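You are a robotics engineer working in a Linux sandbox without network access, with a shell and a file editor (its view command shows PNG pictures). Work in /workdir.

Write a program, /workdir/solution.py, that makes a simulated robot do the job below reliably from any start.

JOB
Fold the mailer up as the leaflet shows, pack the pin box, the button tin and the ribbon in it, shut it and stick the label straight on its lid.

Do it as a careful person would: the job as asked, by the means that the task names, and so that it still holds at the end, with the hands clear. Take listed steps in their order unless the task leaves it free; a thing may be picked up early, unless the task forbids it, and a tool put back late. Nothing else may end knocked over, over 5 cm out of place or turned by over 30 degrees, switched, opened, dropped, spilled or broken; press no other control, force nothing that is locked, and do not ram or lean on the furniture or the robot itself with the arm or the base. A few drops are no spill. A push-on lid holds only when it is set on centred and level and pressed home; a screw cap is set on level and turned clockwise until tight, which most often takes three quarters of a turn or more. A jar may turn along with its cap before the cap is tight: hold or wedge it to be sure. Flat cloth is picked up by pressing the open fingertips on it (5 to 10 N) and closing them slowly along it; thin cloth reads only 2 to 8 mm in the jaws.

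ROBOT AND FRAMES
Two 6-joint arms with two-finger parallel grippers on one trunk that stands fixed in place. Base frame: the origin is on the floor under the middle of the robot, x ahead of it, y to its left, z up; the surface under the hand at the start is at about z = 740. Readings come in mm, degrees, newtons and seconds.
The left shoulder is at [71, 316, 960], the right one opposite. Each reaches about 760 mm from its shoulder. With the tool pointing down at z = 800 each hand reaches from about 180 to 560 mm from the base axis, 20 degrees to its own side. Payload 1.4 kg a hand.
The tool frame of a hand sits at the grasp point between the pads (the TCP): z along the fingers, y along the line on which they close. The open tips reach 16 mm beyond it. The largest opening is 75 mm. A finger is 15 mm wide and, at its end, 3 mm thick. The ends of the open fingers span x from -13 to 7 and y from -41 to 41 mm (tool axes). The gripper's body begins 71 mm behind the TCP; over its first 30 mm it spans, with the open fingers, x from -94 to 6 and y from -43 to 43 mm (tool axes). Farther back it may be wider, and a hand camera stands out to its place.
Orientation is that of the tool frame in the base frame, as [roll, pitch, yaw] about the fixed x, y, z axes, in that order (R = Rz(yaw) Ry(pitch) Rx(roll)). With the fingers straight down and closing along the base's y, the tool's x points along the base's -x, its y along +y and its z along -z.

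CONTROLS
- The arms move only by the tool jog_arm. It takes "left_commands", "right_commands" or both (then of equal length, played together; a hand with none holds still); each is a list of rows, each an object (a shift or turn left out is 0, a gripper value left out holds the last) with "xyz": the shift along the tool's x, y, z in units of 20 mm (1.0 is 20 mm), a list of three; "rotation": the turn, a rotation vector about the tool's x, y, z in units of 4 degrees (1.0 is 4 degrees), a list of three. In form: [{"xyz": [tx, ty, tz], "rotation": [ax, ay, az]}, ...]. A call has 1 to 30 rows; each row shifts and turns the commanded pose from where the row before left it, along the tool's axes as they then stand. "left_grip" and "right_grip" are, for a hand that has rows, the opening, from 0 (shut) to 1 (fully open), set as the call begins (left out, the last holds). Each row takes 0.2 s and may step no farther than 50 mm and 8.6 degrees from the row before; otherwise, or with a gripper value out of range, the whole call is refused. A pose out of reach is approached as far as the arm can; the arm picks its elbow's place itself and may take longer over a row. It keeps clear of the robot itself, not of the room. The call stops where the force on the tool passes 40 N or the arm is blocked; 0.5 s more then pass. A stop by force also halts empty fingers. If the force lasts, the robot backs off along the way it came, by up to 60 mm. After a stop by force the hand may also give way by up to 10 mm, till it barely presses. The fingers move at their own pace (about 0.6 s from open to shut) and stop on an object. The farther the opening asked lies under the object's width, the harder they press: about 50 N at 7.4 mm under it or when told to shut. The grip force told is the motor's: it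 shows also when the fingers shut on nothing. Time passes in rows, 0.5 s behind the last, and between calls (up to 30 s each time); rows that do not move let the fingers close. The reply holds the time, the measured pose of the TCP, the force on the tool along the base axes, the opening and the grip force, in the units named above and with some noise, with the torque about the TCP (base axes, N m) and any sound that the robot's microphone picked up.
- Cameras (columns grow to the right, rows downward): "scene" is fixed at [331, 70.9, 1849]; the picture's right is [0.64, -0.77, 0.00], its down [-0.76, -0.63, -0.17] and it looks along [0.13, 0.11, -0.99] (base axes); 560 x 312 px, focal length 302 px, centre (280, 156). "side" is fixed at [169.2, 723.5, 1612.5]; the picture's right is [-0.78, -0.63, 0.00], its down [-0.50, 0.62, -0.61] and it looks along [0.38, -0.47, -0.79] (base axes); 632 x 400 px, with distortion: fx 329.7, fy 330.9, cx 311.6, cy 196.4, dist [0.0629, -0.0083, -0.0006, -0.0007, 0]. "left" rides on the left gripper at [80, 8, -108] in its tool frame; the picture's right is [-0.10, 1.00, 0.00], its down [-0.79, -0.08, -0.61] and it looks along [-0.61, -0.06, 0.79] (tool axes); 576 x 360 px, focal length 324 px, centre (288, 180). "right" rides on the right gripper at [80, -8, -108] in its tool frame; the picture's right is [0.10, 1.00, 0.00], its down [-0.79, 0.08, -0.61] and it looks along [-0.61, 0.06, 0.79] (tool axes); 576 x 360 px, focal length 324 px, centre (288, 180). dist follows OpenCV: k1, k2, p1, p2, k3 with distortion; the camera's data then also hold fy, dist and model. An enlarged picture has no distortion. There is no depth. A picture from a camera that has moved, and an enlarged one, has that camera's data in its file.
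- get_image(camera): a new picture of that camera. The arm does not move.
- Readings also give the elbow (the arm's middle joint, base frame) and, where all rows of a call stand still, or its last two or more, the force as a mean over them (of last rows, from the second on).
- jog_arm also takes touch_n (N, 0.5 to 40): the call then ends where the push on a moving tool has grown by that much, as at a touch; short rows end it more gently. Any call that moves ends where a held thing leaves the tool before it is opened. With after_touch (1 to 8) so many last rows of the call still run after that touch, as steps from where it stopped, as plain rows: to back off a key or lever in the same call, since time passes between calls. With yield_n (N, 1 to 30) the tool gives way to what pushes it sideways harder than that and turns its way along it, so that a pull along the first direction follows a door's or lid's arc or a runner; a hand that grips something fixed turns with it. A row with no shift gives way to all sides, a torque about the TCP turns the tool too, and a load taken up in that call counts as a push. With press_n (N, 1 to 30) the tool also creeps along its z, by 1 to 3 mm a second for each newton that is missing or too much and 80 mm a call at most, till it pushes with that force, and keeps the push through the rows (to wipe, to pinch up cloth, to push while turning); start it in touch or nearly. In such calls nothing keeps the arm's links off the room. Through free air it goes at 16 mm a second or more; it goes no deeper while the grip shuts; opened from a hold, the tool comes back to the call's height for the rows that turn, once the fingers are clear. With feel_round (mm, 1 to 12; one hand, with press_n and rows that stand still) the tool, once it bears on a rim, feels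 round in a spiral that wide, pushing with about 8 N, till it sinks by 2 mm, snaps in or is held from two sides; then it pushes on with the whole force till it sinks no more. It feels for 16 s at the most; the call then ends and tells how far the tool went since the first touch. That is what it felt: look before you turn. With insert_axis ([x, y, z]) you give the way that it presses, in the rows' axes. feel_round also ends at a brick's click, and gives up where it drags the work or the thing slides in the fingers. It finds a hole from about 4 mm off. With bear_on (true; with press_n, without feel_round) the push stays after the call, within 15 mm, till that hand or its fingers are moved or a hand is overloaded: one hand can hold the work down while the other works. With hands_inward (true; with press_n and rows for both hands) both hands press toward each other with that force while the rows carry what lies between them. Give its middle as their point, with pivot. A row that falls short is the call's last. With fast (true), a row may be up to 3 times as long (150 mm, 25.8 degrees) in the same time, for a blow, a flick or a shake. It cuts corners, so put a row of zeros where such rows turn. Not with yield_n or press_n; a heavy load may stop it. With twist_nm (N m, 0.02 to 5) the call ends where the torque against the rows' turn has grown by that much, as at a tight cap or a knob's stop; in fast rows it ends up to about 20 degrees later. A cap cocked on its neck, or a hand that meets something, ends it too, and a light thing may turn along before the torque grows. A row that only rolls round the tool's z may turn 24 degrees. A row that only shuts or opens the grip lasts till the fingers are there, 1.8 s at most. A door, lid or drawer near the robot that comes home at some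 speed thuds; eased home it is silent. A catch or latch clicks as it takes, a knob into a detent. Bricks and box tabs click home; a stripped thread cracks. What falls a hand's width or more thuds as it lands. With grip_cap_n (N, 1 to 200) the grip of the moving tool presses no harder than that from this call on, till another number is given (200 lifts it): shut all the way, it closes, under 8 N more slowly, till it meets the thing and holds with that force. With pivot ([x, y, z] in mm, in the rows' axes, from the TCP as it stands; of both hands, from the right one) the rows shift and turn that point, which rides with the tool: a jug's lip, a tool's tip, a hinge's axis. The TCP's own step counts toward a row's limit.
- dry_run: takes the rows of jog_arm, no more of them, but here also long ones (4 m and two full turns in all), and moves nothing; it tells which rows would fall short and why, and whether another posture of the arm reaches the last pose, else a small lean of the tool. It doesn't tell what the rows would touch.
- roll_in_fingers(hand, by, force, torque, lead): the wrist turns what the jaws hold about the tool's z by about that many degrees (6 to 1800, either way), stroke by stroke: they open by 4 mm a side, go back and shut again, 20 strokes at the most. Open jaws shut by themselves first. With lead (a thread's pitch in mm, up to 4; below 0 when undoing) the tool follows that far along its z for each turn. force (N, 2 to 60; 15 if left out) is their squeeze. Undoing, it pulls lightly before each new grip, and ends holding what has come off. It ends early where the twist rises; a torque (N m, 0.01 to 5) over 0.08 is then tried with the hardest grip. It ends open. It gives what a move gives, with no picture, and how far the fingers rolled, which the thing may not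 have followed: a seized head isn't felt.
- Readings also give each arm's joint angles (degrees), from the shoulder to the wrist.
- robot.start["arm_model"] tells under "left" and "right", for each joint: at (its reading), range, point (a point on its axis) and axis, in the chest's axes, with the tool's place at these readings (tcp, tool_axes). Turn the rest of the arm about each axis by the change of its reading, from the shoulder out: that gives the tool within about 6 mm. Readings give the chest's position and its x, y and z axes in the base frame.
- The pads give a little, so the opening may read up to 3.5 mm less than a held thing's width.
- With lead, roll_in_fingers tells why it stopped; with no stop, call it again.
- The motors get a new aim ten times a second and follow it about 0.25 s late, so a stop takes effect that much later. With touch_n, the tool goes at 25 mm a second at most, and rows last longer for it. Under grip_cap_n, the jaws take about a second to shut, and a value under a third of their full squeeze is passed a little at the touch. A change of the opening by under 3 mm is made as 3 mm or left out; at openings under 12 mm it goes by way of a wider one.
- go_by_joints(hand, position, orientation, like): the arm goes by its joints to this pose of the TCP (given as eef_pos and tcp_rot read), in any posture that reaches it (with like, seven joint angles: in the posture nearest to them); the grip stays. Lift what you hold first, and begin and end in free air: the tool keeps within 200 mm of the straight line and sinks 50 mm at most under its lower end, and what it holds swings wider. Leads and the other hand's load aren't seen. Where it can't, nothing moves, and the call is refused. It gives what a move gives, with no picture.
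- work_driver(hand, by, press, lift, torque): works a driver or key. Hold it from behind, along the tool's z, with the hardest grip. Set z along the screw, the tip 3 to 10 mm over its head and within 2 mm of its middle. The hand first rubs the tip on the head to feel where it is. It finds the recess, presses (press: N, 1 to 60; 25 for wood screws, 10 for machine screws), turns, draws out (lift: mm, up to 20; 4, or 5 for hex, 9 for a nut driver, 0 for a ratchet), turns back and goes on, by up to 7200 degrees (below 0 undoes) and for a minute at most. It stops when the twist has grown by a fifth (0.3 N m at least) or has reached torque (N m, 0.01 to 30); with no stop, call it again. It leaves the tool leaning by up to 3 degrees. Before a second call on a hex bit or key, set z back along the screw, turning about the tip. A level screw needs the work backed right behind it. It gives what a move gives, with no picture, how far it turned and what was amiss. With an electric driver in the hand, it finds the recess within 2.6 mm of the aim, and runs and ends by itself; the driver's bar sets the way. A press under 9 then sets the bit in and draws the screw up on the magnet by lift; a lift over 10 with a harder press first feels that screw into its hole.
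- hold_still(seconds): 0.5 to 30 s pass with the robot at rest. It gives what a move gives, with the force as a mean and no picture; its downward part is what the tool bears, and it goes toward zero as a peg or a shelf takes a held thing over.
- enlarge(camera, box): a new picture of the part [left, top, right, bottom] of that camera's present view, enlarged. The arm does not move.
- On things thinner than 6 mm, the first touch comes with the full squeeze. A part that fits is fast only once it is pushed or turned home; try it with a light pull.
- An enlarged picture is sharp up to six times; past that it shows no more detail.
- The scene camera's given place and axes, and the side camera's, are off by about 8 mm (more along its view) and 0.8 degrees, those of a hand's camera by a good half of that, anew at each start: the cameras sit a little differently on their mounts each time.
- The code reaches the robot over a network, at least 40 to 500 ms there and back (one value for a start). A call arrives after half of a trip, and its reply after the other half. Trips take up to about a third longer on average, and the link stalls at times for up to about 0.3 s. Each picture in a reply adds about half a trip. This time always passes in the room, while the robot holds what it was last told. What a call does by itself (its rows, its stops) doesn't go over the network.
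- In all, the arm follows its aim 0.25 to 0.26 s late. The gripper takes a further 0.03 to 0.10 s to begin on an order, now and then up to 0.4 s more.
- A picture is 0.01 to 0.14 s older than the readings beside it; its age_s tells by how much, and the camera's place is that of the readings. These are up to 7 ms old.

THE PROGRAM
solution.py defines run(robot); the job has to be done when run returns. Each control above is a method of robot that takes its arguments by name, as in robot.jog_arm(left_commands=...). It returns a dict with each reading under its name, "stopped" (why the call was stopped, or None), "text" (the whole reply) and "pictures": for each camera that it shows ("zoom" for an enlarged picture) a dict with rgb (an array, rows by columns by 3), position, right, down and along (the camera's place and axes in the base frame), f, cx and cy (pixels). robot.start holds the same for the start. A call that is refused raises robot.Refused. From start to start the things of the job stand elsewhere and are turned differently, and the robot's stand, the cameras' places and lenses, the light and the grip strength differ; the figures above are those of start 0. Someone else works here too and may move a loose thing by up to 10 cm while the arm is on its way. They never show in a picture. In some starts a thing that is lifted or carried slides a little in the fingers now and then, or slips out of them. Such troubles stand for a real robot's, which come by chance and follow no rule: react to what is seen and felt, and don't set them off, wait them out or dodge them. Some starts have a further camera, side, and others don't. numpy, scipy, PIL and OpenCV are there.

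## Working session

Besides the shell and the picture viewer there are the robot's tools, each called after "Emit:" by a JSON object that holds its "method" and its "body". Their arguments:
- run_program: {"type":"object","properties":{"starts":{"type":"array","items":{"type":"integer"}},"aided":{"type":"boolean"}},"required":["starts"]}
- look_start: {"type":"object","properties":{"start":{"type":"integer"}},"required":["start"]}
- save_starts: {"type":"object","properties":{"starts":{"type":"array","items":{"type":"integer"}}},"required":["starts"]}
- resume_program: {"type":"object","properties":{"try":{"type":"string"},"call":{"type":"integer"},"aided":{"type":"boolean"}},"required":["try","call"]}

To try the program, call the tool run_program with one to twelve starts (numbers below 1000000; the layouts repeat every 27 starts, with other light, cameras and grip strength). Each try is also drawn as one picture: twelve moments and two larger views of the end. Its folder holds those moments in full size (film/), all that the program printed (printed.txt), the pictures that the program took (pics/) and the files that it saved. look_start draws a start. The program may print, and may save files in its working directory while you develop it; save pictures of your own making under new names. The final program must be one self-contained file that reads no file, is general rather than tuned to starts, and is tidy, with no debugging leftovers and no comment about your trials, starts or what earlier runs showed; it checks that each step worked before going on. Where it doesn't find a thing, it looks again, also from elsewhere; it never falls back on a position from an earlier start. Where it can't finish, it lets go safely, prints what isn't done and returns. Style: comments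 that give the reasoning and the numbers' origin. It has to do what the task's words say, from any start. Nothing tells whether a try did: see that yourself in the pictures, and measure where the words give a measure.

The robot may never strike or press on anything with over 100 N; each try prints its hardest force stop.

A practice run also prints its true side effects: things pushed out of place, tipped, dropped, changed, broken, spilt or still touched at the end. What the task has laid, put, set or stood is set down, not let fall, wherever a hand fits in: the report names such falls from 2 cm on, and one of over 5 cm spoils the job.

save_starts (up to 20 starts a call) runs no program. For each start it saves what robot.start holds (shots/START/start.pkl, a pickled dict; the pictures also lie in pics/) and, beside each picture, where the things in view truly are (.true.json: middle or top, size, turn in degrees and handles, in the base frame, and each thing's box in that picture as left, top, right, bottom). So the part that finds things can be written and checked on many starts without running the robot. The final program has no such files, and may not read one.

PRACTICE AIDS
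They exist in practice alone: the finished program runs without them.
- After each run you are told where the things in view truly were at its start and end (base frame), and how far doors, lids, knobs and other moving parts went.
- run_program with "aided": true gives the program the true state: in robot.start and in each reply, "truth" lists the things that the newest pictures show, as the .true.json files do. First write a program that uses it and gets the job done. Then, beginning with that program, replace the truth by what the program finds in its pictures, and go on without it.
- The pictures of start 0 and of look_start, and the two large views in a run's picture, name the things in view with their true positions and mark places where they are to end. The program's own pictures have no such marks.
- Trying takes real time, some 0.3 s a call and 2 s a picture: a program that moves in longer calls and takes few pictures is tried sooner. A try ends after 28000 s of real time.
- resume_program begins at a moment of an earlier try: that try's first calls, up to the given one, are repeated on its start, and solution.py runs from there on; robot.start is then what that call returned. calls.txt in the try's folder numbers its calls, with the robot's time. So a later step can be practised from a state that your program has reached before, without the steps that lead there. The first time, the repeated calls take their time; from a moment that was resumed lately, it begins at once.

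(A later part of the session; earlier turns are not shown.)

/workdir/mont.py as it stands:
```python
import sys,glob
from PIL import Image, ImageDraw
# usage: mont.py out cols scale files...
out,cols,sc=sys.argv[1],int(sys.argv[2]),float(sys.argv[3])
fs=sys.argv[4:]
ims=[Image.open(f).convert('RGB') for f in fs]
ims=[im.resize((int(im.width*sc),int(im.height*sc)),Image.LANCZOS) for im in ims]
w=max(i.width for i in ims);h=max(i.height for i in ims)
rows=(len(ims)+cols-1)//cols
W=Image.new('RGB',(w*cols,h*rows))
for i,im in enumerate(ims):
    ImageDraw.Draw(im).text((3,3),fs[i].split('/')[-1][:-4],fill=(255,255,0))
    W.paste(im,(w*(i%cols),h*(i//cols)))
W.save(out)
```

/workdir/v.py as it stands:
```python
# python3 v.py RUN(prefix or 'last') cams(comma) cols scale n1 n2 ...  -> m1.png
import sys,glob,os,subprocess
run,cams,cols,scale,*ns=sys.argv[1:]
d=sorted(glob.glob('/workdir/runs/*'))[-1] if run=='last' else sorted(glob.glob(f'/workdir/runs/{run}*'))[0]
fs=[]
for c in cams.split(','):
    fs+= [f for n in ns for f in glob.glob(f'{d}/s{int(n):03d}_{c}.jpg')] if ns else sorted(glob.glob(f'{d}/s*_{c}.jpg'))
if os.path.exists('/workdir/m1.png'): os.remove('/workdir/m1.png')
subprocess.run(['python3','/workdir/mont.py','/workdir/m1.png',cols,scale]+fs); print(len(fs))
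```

```bash
cd /workdir && cat src/plan.py src/work.py src/dev.py
```

```text
# ---------------------------------------------------------------------------------------------- keeping clear

class Thing:
    """A block, or a round thing, that stands at the pose T of its foot. The arms keep berth mm away from it."""

    def __init__(self, T, size, berth=10):
        self.T, self.size, self.berth = T, vec(*size), berth
        half = np.maximum(self.size / 2 + berth - 10, 1)
        grid = np.array(list(itertools.product(*[np.linspace(-1, 1, int(h / 6) + 3) for h in half])))
        grid = grid[np.abs(grid).max(1) == 1]
        if size[0] == size[1]:
            grid[:, :2] /= np.maximum(1, np.linalg.norm(grid[:, :2], axis=1, keepdims=True))
        self.points = apply(T, grid * half + self.size / 2 * Z)


class Space:
    """What one arm has to keep clear of. Its fingers, but nothing else of it, may meet what is named in touch."""

    def __init__(self, things, mailer, touch=(), other=None):
        self.things, self.other = np.vstack([np.empty((0, 3))] + [thing.points for name, thing in things.items() if name not in touch]), other
        # Card that lies flat counts as table.
        self.card, self.touched = (pts[pts[:, 2] > TABLE + 5] for pts in map(mailer.points, (set(PANELS) - set(touch), set(PANELS) & set(touch))))
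        self.touched = np.vstack([self.touched] + [thing.points for name, thing in things.items() if name in touch])

    def margins(self, shape):
        """Room to spare in mm, beyond what the errors of each kind of obstacle call for."""
        pts, radii = shape.points()
        behind = (shape.T[:3, 3] - pts) @ shape.T[:3, 2]
        out = {'trunk': shape.from_trunk() - 3, 'table': (pts[:, 2] - radii - TABLE + np.interp(behind, [0, 70], [12, -3])).min()}
        if self.other:
            out['arm'] = shape.from_arm(self.other) - 8
        if len(self.things):
            out['things'] = min(shape.from_fingers(self.things).min(), shape.from_rest(self.things).min()) - 10
        if len(self.card):
            out['card'] = min(shape.from_fingers(self.card).min() - 1, shape.from_rest(self.card).min() - 4)
        if len(self.touched):
            out['touched'] = shape.from_rest(self.touched).min() - 2
        return out

    def route(self, arm, goal, *widths):
        """Motor angles from the arm's aim to the goal: two random trees are grown till they meet, then cut short."""
        start, rng = arm.aim_q, np.random.default_rng(0)

        def spare_at(q):
            return min(self.margins(Shape(arm, q, widths[int(sweep(q - start) > sweep(q - goal))])).values())

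        ends = [(q, min(spare_at(q), WIDE_BERTH) - 2) for q in (start, goal)]

        def free(a, b):
            n = int(sweep(b - a) / 12) + 1
            for i in rng.permutation(n):
                q = a + (b - a) * (i + 1) / n
                if spare_at(q) < min([WIDE_BERTH] + [spare + 0.08 * sweep(q - end) for end, spare in ends]):
                    return False
            return True

        trees, way = ([[start]], [[goal]]), [start, goal] if free(start, goal) else None
        for attempt in range(1500):
            if way:
                break
            mine, theirs = trees[attempt % 2], trees[1 - attempt % 2]
            # Less of the second and third joints lifts the hand, and above the work there is mostly room.
            wish = start + (goal - start) * rng.uniform() + rng.normal(vec(0, -12, -8, 0, 0, 0), vec(20, 15, 20, 25, 25, 30))
            wish = np.clip(wish, arm.chain.lo + 4, arm.chain.hi - 4)
            branch = min(mine, key=lambda b: sweep(wish - b[-1]))
            q = branch[-1] + (wish - branch[-1]) * min(1, rng.uniform(30, 160) / sweep(wish - branch[-1]))
            if free(branch[-1], q):
                mine.append(branch + [q])
                link = min(theirs, key=lambda b: sweep(q - b[-1]))
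                if free(q, link[-1]):
                    way = (mine[-1] + link[::-1])[::-1 if attempt % 2 else 1]
        if not way:
            raise Trouble(f'the {arm.name} arm finds no clear way')
        rows, i = [], 0
        while i < len(way) - 1:
            j = next(j for j in range(len(way) - 1, i, -1) if j == i + 1 or free(way[i], way[j]))
            n = int(max(sweep(way[j] - way[i]) / 36, np.abs(way[j] - way[i])[[0, 3, 4, 5]].sum() / 9)) + 1
            rows += list(np.linspace(way[i], way[j], n + 1)[1:])
            i = j
        return rows


WIDE_BERTH = 20


def sweep(dq):
    """About how far the hand moves, in mm, when the joints turn by dq."""
    return np.linalg.norm(dq * vec(7, 7, 6, 4.5, 3.3, 2.2))


# ---------------------------------------------------------------------------------------------- strokes
# A stroke is written for the mailer's right side, in its frame, and mirrored for the left. Each comes in several
# variants (mostly ways to lean the hand), and the one is taken that the arm reaches with the most room.

def lean(toward, tilt, camera):
    """Tool axes: fingers down, the camera's side at one heading, and then the hand leaned toward another."""
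    return turn(vec(-sin(toward), cos(toward), 0), tilt) @ axes(-Z, x=vec(cos(camera), sin(camera), 0))


class Key:
    """One moment of a stroke. The inner face of one fingertip (finger: its side of the tool's y) is at point."""

    def __init__(self, point, R, width, finger=0, push=(0, 0, 0), angles=None):
        self.point, self.R, self.width, self.finger, self.push, self.angles = vec(*point), R, width, finger, vec(*push), angles or {}
        self.behind = 0                         # how far behind the fingertips the push acts

    def moved(self, by, **changes):
        key = copy.copy(self)
        key.__dict__.update(changes, point=self.point + by)
        return key

    def back(self, mm):
        return self.moved(-mm * self.R[:, 2], push=0 * Z)

    def placed(self, M, side):
        """The pose between the fingertips, the push, and where on the tool that acts."""
        flip, contact = vec(side, 1, 1), self.finger * self.width / 2 * Y
        T = pose(flip * (self.point - self.R @ contact), flip[:, None] * self.R * vec(1, side, 1))
        return M @ T, M[:3, :3] @ (flip * self.push), side * contact - self.behind * Z


class Stroke:
    """A variant of a stroke for one arm. make(**how) gives its keys; cost ranks it among the others."""

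    def __init__(self, arm, side, make, how, cost, touch):
        self.arm, self.side, self.make, self.how, self.cost, self.touch = arm, side, make, how, cost, [on_side(name, side) for name in touch]
        self.shapes, self.why = None, {}

    @property
    def keys(self):
        return self.make(**self.how)


def variants(arms, make, touch, side=None, **ranges):
    """Strokes for all combinations of the ranges {name: {value: cost}}, the cheapest first."""
    out = [Stroke(arm, side or arm.side, make, dict(zip(ranges, values)), sum(r[v] for r, v in zip(ranges.values(), values)), touch)
           for arm in arms for values in itertools.product(*ranges.values())]
    return sorted(out, key=lambda stroke: stroke.cost)


def around(best, step, below, above, cost=1.0):
    return {best + i * step: cost * abs(i) ** 1.3 for i in range(-below, above + 1)}


def crowding(spare):
    """Cost of having little room: none from 10 mm on, and steep where the model shows a touch."""
    return 0.4 * max(0, 10 - spare) + 2 * max(0, -spare)


class Bench:
    """The robot, the mailer and the things around it."""

    def __init__(self, body, mailer, things):
        self.body, self.mailer, self.things = body, mailer, things
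        self.holder = None                      # the stroke of a hand that has the mailer in its jaws

    def follow_holder(self):
        """The mailer goes where the hand that holds it goes."""
        if self.holder:
            held, now = self.holder.keys[3].placed(np.eye(4), self.holder.side)[0], self.holder.arm.now
            yaw = heading((now @ inv(held))[:, 1]) - 90
            self.mailer = Mailer(on_table(*(now[:3, 3] - turn(Z, yaw) @ held[:3, 3])[:2], yaw), self.mailer.angles)

    def shape(self, arm):
        return Shape(arm, arm.aim_q, 75 * arm.grip)

    def examine(self, stroke, least):
        """Find the stroke's postures and the room that they leave; give up once it is under least."""
        arm, stroke.shapes, stroke.why, q = stroke.arm, [], {}, None
        for key in stroke.keys:
            T, push, contact = key.placed(self.mailer.M, stroke.side)
            q, left = arm.solve(T) if q is None else arm.follow(T, q)
            found = {'reach': 2 * arm.room(q) - 3 - 3 * left}
            if found['reach'] >= least and np.linalg.norm(push) > 2:
                # The robot checks the posture that it is aimed at, which under a push lies far from the true one.
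                aimed = arm.strained(q, push, contact)
                stroke.shapes.append(Shape(arm, aimed - arm.bend(aimed), key.width))
                found['aim'] = min(stroke.shapes[-1].from_trunk() - 8, 2 * arm.room(aimed))
            if min(found.values()) >= least:
                stroke.shapes.append(Shape(arm, q, key.width))
                found.update(Space(self.things, self.mailer.folded(key.angles, stroke.side), stroke.touch).margins(stroke.shapes[-1]))
            stroke.why = {name: min(found.get(name, 99), stroke.why.get(name, 99)) for name in {*found, *stroke.why}}
            if min(found.values()) < least:
                break
        return min(stroke.why.values())

    def ranked(self, strokes, beside=(), count=1):
        """The best few of the strokes, with their scores, while the other arm passes through the shapes beside."""
        found = []
        for stroke in strokes:
            limit = found[count - 1][0] if len(found) >= count else 40
            if stroke.cost >= limit:
                break
            least = max(-8, np.interp(limit - stroke.cost, [0, 4, 52], [10, 0, -20]))
            spare = self.examine(stroke, least)
            for other in beside:
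                if spare >= least:
                    stroke.why['arm'] = min([shape.from_arm(other) - 8 for shape in stroke.shapes] + [stroke.why.get('arm', 99)])
                    spare = min(spare, stroke.why['arm'])
            if spare >= least:
                found = sorted(found + [(stroke.cost + crowding(spare), stroke)], key=lambda pair: pair[0])
        return found[:count]

    def choose(self, strokes, what):
        self.follow_holder()
        found = self.ranked(strokes, [self.shape(arm) for arm in self.body.arms if arm.push.any()])
        if not found:
            note('FAILED ' + what, *strokes[:4])
            raise Trouble(f'no hand has room to {what}')
        note(what, found[0][1])
        return found[0][1]

    def choose_pair(self, strokes, helpers, what):
        """A stroke, and one of helpers(stroke) for the other hand."""
        best = None
        for score, stroke in self.ranked(strokes, count=5):
            if best and score >= best[0] - 1:
                break
            for extra, helper in self.ranked(helpers(stroke), stroke.shapes):
                if not best or score + extra < best[0]:
                    best = score + extra, stroke, helper
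        if not best:
            note('FAILED ' + what, *strokes[:4])
            raise Trouble(f'the hands have no room to {what}')
        note(what, *best[1:])
        return best[1:]

    def bring(self, stroke, load):
        """To the stroke's first key, with something in the jaws."""
        arm, key = stroke.arm, stroke.keys[0]
        arm.load = load
        try:
            space = Space(self.things, self.mailer, other=self.shape(self.body.other(arm)))
            self.body.play({arm: space.route(arm, arm.solve(key.placed(self.mailer.M, stroke.side)[0])[0], key.width, key.width)})
        finally:
            arm.load = 0

    def travel(self, arm, T, width):
        """Through free air to T, clear of everything known; the jaws go to width on the way."""
        q, left = arm.solve(T)
        if left > 6:
            raise Trouble(f'the {arm.name} arm cannot reach {T[:3, 3].round()}')
        space = Space(self.things, self.mailer, other=self.shape(self.body.other(arm)))
        rows = space.route(arm, q, 75 * arm.grip, width)
        if abs(width - 75 * arm.grip) > 1 and len(rows) > 1:
            self.body.play({arm: rows[:len(rows) // 2]})
            rows = rows[len(rows) // 2:]
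        arm.grip = width / 75
        self.body.play({arm: rows}, grip_cap_n=200)

    def rest(self, *arms):
        """High and to its own side, where an arm hides little and its camera sees the mailer between the fingers."""
        for arm in arms:
            place = vec(250, self.mailer.M[1, 3] / 2 - arm.side * 410, 1000)
            toward = heading(apply(self.mailer.M, 20 * Y) - place)
            T = pose(place, lean(toward, 10, toward + 180 + 4 * arm.side))
            if np.dot(gap(T, arm.aim), (1, 8)) > 60 or arm.grip < 1:
                self.travel(arm, T, 75)

    def close_up(self, camera, pts, margin=30):
        """An enlarged picture of these points, with its camera's calibrated place."""
        pic, arm = Picture(self.body.robot.start['pictures'][camera]), getattr(self.body, camera, None)
        pic.T = arm.tool(arm.q) @ arm.mount if arm else self.scene
        px, pad = pic.pixels(pts), margin * pic.f / np.linalg.norm(pts.mean(0) - pic.T[:3, 3])
        half = pic.size * np.clip(((np.ptp(px, axis=0) / 2 + pad) / pic.size).max(), 1 / 12, 1 / 2)
        middle = np.clip((px.min(0) + px.max(0)) / 2, half, pic.size - half)
        zoom = self.body.look(camera, np.r_[middle - half, middle + half])
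        zoom.T, zoom.doubts = pic.T, vec(2, 2, 2, 0.5, 0.5, 0.5) if arm else np.full(6, 1e-3)
        return zoom

    def survey(self, **folded):
        """Look at the mailer from above and from both sides. folded: other angles that a crease may well have."""
        self.rest(*self.body.arms)
        guess = self.mailer
        pics = [self.close_up(camera, guess.points(PANELS)) for camera in ('scene', 'left', 'right')]
        doubts = np.r_[15, 15, 6, 3, [25 if name in folded else 6 for name in RIM.names[1:]]]
        self.mailer = RIM.fit(guess, doubts, pics)[0]
        surveyed(self, guess, folded, pics)

    def begin(self, stroke, alone=False):
        """To the stroke's first key. The other arm, if it has nothing to do, makes room."""
        other = self.body.other(stroke.arm)
        if not other.push.any():
            self.rest(other)
        key = stroke.keys[0]
        self.travel(stroke.arm, key.placed(self.mailer.M, stroke.side)[0], key.width)

    def rows(self, stroke, keys, mm, deg):
        arm = stroke.arm
        out, A, q, push = [], arm.aim, arm.aim_q, arm.push
        for key in keys:
            B, next_push, arm.contact = key.placed(self.mailer.M, stroke.side)
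            d, a = gap(A, B)
            n = int(max(d / mm, a / deg, np.linalg.norm(next_push - push) / 5) * 0.999) + 1
            for t in np.arange(1, n + 1) / n:
                q, left = arm.follow(between(A, B, t), q)
                if left > 8:
                    raise Trouble(f'the {arm.name} arm cannot reach {B[:3, 3].round()}')
                out.append(np.r_[q, push + t * (next_push - push)])
            A, push = B, next_push
        return out

    def go(self, stroke, *keys, mm=15, deg=6, squeeze=0, **options):
        """Along straight lines through the keys, with the jaws as the first has them."""
        stroke.arm.grip = max(0, keys[0].width - squeeze) / 75
        self.body.play({stroke.arm: self.rows(stroke, keys, mm, deg)}, **options)

    def insist(self, stroke, *keys, within=3, **options):
        """As go, against card that pushes back: at each key the push grows till the fingertip is there. True if it is."""
        extra = np.zeros(3)
        for key in keys:
            for _ in range(6):
                self.go(stroke, *[key.moved(0, push=key.push + extra)] * 2, mm=8, **options)
                frame = self.mailer.M[:3, :3] * vec(stroke.side, 1, 1)
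                miss = (key.point - self.fingertip(stroke, key.finger)) * vec(0, 1, 1)
                if np.linalg.norm(miss) < within:
                    break
                extra += 0.8 * stroke.arm.force_for(frame @ miss) @ frame
                extra /= max(1, np.linalg.norm(extra) / 8)
            peek(self, f'{_} {key.point} {key.push + extra}', stroke, key.finger)
            if np.linalg.norm(miss) > 3 * within:
                return False
        return True

    def felt(self, stroke):
        return stroke.arm.felt @ self.mailer.M[:3, :3] * vec(stroke.side, 1, 1)

    def poise(self, stroke, *keys):
        """As go, but ending in free air and as exactly as the joints allow."""
        self.go(stroke, *keys)
        self.body.settle(stroke.arm)

    def fingertip(self, stroke, finger=0):
        """Where a fingertip is, in the stroke's own frame."""
        p = apply(stroke.arm.now, stroke.side * finger * stroke.arm.width / 2 * Y)
        return apply(inv(self.mailer.M), p) * vec(stroke.side, 1, 1)

import pickle, os, sys
DIGITS = 0; WANT = ['F', 'B']
np.set_printoptions(suppress=True, precision=1, linewidth=200)
class Counting:
    def __init__(self, robot): self.r, self.n, self.start, self.Refused = robot, 0, robot.start, robot.Refused
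    def __getattr__(self, k):
        f = getattr(self.r, k)
        def g(**kw):
            self.n += 1
            self.last = f(**kw)
            for t in self.last.get('truth', []): TRUTH[t['name']] = t
            if k in ('jog_arm', 'hold_still', 'go_by_joints'):
                for l in self.last['text'].splitlines():
                    if not (l.startswith(('time', 'chest', 'stops so')) or 'joints allow' in l or any(l.split(':')[0].endswith(e) for e in ('eef_pos', 'tcp_rot', 'force', 'moment', 'width', 'angles', 'elbow'))): print(f'   ({self.n})', l[:250])
            return self.last
        return g
def save(body, tag, **kw):
    r = body.robot; body.wait(); body.robot = None
    pickle.dump(dict(body=body.__dict__ and {k: v for k, v in body.__dict__.items() if k not in ('left', 'right', 'arms')}, left=body.left.__dict__ | {'chain': body.left.chain.__dict__}, right=body.right.__dict__ | {'chain': body.right.chain.__dict__}, n=r.n, start=r.start, **kw), open(f'{tag}.pkl', 'wb'))
    body.robot = r
    print('SAVED', tag, 'call', r.n)
def load(robot, path):
    d = pickle.load(open(path, 'rb'))
    r = Counting(robot); r.n = d['n']; r.start = d['start']
    body = Body(r); body.__dict__.update(d['body']); body.robot = r
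    for a in body.arms:
        ch = a.chain; ch.__dict__.update(d[a.name]['chain']); a.__dict__.update(d[a.name]); a.chain = ch
    return body, d
SHORT = {'front wall': 'F', 'back wall': 'B', 'lid': 'LID', 'tuck flap': 'T', 'right front ear': 'rfe', 'left front ear': 'lfe', 'right back ear': 'rbe', 'left back ear': 'lbe', 'right outer wall': 'RO', 'left outer wall': 'LO', 'right wall top': 'RT', 'left wall top': 'LT', 'right inner wall': 'RI', 'left inner wall': 'LI', 'right lid wing': 'rw', 'left lid wing': 'lw'}
def snap(body, M, tag='', at=(0, 30, 30), size=170, cams=('side',), more=False):
    r = body.robot; seen = {}; ns = []
    for cam in cams:
        if cam in ('left', 'right'):
            rep = r.get_image(camera=cam)
        else:
            pic = Picture(r.start['pictures'][cam]); p = apply(M, at)
            c = pic.pixels(p); s = size * pic.f / np.linalg.norm(p - pic.T[:3, 3]); k = pic.size[0] / pic.size[1]
            rep = r.enlarge(camera=cam, box=[int(v) for v in np.clip([c[0] - s * k, c[1] - s, c[0] + s * k, c[1] + s], 0, np.tile(pic.size, 2))])
        ns.append(r.n)
        for p in rep.get('pictures', {}).values(): cv2.imwrite(f's{ns[0]:03d}_{cam}.jpg', p['rgb'][..., ::-1])
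        for t in rep.get('truth', []): seen[t['name']] = t
    s = ' '.join(f"{v}={seen['mailer ' + k]['now']:.{DIGITS}f}" for k, v in SHORT.items() if 'mailer ' + k in seen and abs(seen['mailer ' + k]['now']) >= .5)
    if 'mailer' in seen:
        m = seen['mailer']; e = inv(M) @ CORR @ true_M(seen); s += f" | M {e[0, 3]:.1f} {e[1, 3]:.1f} {heading(e[:, 0]):.1f}" + (f" tilt {m['tilt']}" if m['tilt'] else '')
    print(f'[{ns[0]}] {tag}: {s}', body.heard); body.heard = ''
    return seen
def say(a, M, tag=''):
    print('   ', tag, a.name, 'now', apply(inv(M), a.now[:3, 3]), 'aim', apply(inv(M), a.aim[:3, 3]), 'F', M[:3, :3].T @ a.force, 'w', a.width, 'q', a.q.round())
def true_M(seen):
    a = seen['mailer']; ang = {k: seen['mailer ' + k]['now'] for k in PANELS if 'mailer ' + k in seen}
    def known(k): return k == 'floor' or (k in ang and known(PANELS[k].parent))
    ks = [k for k in ang if known(PANELS[k].parent)]; m = Mailer(np.eye(4), ang)
    def res(x):
        M = on_table(*x); out = [x - vec(*a['centre'][:2], a['yaw'])]
        for k in ks:
            F = M @ m.frames[PANELS[k].parent]; e = apply(inv(F), seen['mailer ' + k]['pivot']) - PANELS[k].hinge
            out.append([e @ PANELS[k].out] + ([e @ PANELS[k].axis] if 'ear' not in k and 'wing' not in k else []))
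        return np.concatenate(out)
    return on_table(*least_squares(res, vec(*a['centre'][:2], a['yaw']), loss='soft_l1').x)
def note(what, *strokes):
    for s in strokes: print('  *', what, s.arm.name, str(getattr(s, 'info', {k: np.round(v).astype(int).tolist() for k, v in s.how.items()})).replace('\n', '').replace('.', '').replace('  ', ''), {k: round(v) for k, v in s.why.items() if v < 15})
PEEK = dict(at=(0, 30, 30), size=170, cams=('side', 'scene'))
def peek(bench, tag, stroke=None, finger=0, update=False, **kw):
    if stroke: tag += f' tip {bench.fingertip(stroke, finger)} w {stroke.arm.width} f {bench.mailer.M[:3, :3].T @ stroke.arm.felt * vec(stroke.side, 1, 1)}'
    seen = snap(bench.body, bench.mailer.M, tag, **{**PEEK, **kw, **({'more': bench.mailer} if update else {})})
    if update and 'mailer' in seen:
        bench.mailer = Mailer(CORR @ true_M(seen), {**bench.mailer.angles, **{k: seen['mailer ' + k]['now'] for k in SHORT if 'mailer ' + k in seen}})
    return seen
def block(T, size):
    g = [np.linspace(-s / 2, s / 2, int(s / 15) + 2) for s in size[:2]] + [np.linspace(0, size[2], int(size[2] / 15) + 2)]
    p = np.array(list(itertools.product(*g)))
    return apply(T, p[(np.abs(p[:, 0]) == size[0] / 2) | (np.abs(p[:, 1]) == size[1] / 2) | (p[:, 2] == size[2])])
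def resume(robot, path):
    body, d = load(robot, '/workdir/runs/' + path)
    for a in body.arms:
        if 'wanted' not in d[a.name]: a.wanted = a.aim_q
    bench = Bench(body, Mailer(d['M'], d.get('angles')), things_of(2, CORR)); bench.scene = d.get('scene')
    if isinstance(d.get('things'), dict): bench.things = {n: Thing(*v) for n, v in d['things'].items()}
    return bench, d
def keep(bench, tag, **kw):
    save(bench.body, tag, M=bench.mailer.M, angles=bench.mailer.angles, things={n: (t.T, t.size, t.berth) for n, t in bench.things.items()}, scene=bench.scene, **kw)
CORR = on_table(343.8, -8, -85.61) @ inv(on_table(342.1, -5, -85.69))
def true_things(th, C=np.eye(4)):
    at = lambda n, z=0: C @ shifted(on_table(*th[n]['centre'][:2], th[n]['yaw']), z * Z)
    out = {n: Thing(at(n, 8), ITEMS[n], 3) for n in ITEMS}
    a, b = (vec(*th[n]['centre']) for n in ('button tin', 'ribbon'))
    out['board'] = Thing(C @ on_table(*(a + b)[:2] / 2, heading(b - a) + 90), (100, 230, 8), 4)
    out['feeder'] = Thing(at('label') @ pose(43 * Y), (120, 118, 75))
    return out
def things_of(i, C=np.eye(4)):
    import json, glob
    return true_things({t['name']: t for t in json.load(open(glob.glob(f'/workdir/shots/{i}/pics/*scene.true.json')[0]))['things']}, C)

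TRUTH = {}
def true_mailer(guess):
    return Mailer(CORR @ true_M({k: v for k, v in TRUTH.items() if k == 'mailer'}), {**guess.angles, **{k: TRUTH['mailer ' + k]['now'] for k in SHORT if 'mailer ' + k in TRUTH}})
def compare(m, t):
    e = inv(t.M) @ m.M
    return f"err {e[0, 3]:.1f} {e[1, 3]:.1f} {heading(e[:, 0]):.1f} tip {np.degrees(-e[2, 1]):.0f} | " + ' '.join(f'{v}={m.angles[k]:.0f}' + (f'({t.angles[k]:.0f})' if abs(m.angles[k] - t.angles[k]) > 2.5 else '') for k, v in SHORT.items() if max(abs(m.angles[k]), abs(t.angles[k])) > 3)
def surveyed(bench, guess, folded, pics):
    t = true_mailer(guess) if 'mailer' in TRUTH else bench.mailer; n = bench.body.robot.n
    pickle.dump(dict(guess=(guess.M, guess.angles), true=(t.M, t.angles), folded=folded, pics=[{k: v for k, v in p.__dict__.items() if k != 'edges'} for p in pics]), open(f'v{n:04d}.pkl', 'wb'))
    print(f'<{n}> at {bench.mailer.M[:2, 3].round()} {heading(bench.mailer.M[:, 0]):.0f}', compare(bench.mailer, t))
def place_scene(bench):
    bench.rest(*bench.body.arms); bench.scene = Picture(bench.body.robot.start['pictures']['scene']).T
    pic = bench.close_up('scene', bench.mailer.points(PANELS), 50); pic.doubts = vec(8, 8, 16, 1, 1, 1)
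    _, (bench.scene,), agree = RIM.fit(bench.mailer, np.full(20, 1e-3), [pic]); print('scene', agree, (inv(pic.T) @ bench.scene)[:3, 3])
def zoom(bench, cam, at, size=12):
    pic = bench.close_up(cam, apply(bench.mailer.M, [at]), size); cv2.imwrite(f's{bench.body.robot.n:03d}_z.jpg', pic.rgb[..., ::-1])
def look(bench):
    bench.survey()
    if TRUTH: bench.mailer = Mailer(true_mailer(bench.mailer).M, bench.mailer.angles)
def items(bench):
    M = inv(bench.mailer.M) @ CORR
    print('    ', ' | '.join(f"{n} {apply(M, TRUTH[n]['centre']).round()} yaw {wrap(TRUTH[n]['yaw'] + heading(M[:, 0])):.0f} tilt {TRUTH[n]['tilt']}" for n in (*ITEMS, 'label') if n in TRUTH))
def only_lid():
    for k in list(SHORT):
        if k not in ('lid', 'tuck flap') and 'wing' not in k: del SHORT[k]
```

```bash
cd /workdir && python3 v.py 071 side 4 0.6 754 758 765 767 773 775 782 789; tail -30 runs/071_start2/printed.txt
```

```text
8
  * shut the lid left {'u': 0, 'pitch': 30} {}
  * shut the lid right {'v': -10, 'toward': 0, 'tilt': 45} {}
[754] 5 [  0.   -0.6 119.1] [-0.5 -7.1 -1.9] tip [  2.    3.6 120.6] w 71.9 f [-0.7 -7.5 -1.6]: LID=37 T=60 rw=92 lw=89 | M 0.0 -2.0 1.6 
[758] 2 [  0.   -0.5 119.1] [-1.1 -7.3 -3.3] tip [  1.    0.6 121.3] w 72.9 f [-1.9 -6.  -4.9]: LID=38 T=50 rw=92 lw=89 | M 0.0 -2.5 1.8 
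[765] 5 [  0.  -1. 119.] [ 0.  -2.8 -2.5] tip [ -1.8  -6.8 117. ] w 71.9 f [ 0.1 -1.2 -3.3]: LID=45 T=50 rw=92 lw=89 | M -0.1 -2.5 1.7 
[767] 0 [  0.   -1.5 118.9] [ 0.  -2.2 -2.9] tip [ -0.5  -2.  118.4] w 67.7 f [-0.9  0.5 -4.9]: LID=41 T=71 rw=92 lw=89 | M -0.1 -2.6 1.7 
[773] 4 [  0.   -2.  118.7] [ 2.2 -6.5  1.2] tip [ -1.3   0.4 119.6] w 60.7 f [ 1.4 -4.4 -0.8]: LID=38 T=91 rw=92 lw=89 | M -0.1 -3.7 2.3 
[775] 0 [  0.   -2.5 118.4] [ 2.2 -5.6  1.5] tip [  0.4  -3.4 118.4] w 56.8 f [ 0.3 -1.  -2. ]: LID=40 T=96 rw=92 lw=89 | M -0.2 -3.9 2.4 
[782] 5 [  0.  -10.6 109.6] [-1.3 -0.7 -4.2] tip [ -0.5  -9.7 112.6] w 56.1 f [-2.1  2.5 -6. ]: LID=47 T=99 rw=92 lw=89 | M -0.2 -3.9 2.4 
[789] 5 [  0.  -17.9  98.6] [-3.7  3.1 -9.4] tip [ -0.9 -12.2 111.7] w 55.1 f [ -4.7   4.5 -10.8]: LID=51 T=105 rw=92 lw=89 | M -0.2 -3.9 2.4 
[791] [  0.   67.1 213.1] [0. 0. 0.] tip [  0.3  68.4 210.5] w 70.3 f [ 0.2 -0.2  0.5]: LID=23 T=54 rw=92 lw=89 | M -0.1 -4.0 2.4 
<799> at [390. -16.] -86 err -0.5 2.4 0.3 tip -0 | LID=88(23) T=85(54) rw=93 lw=91
SAVED shut call 800
```

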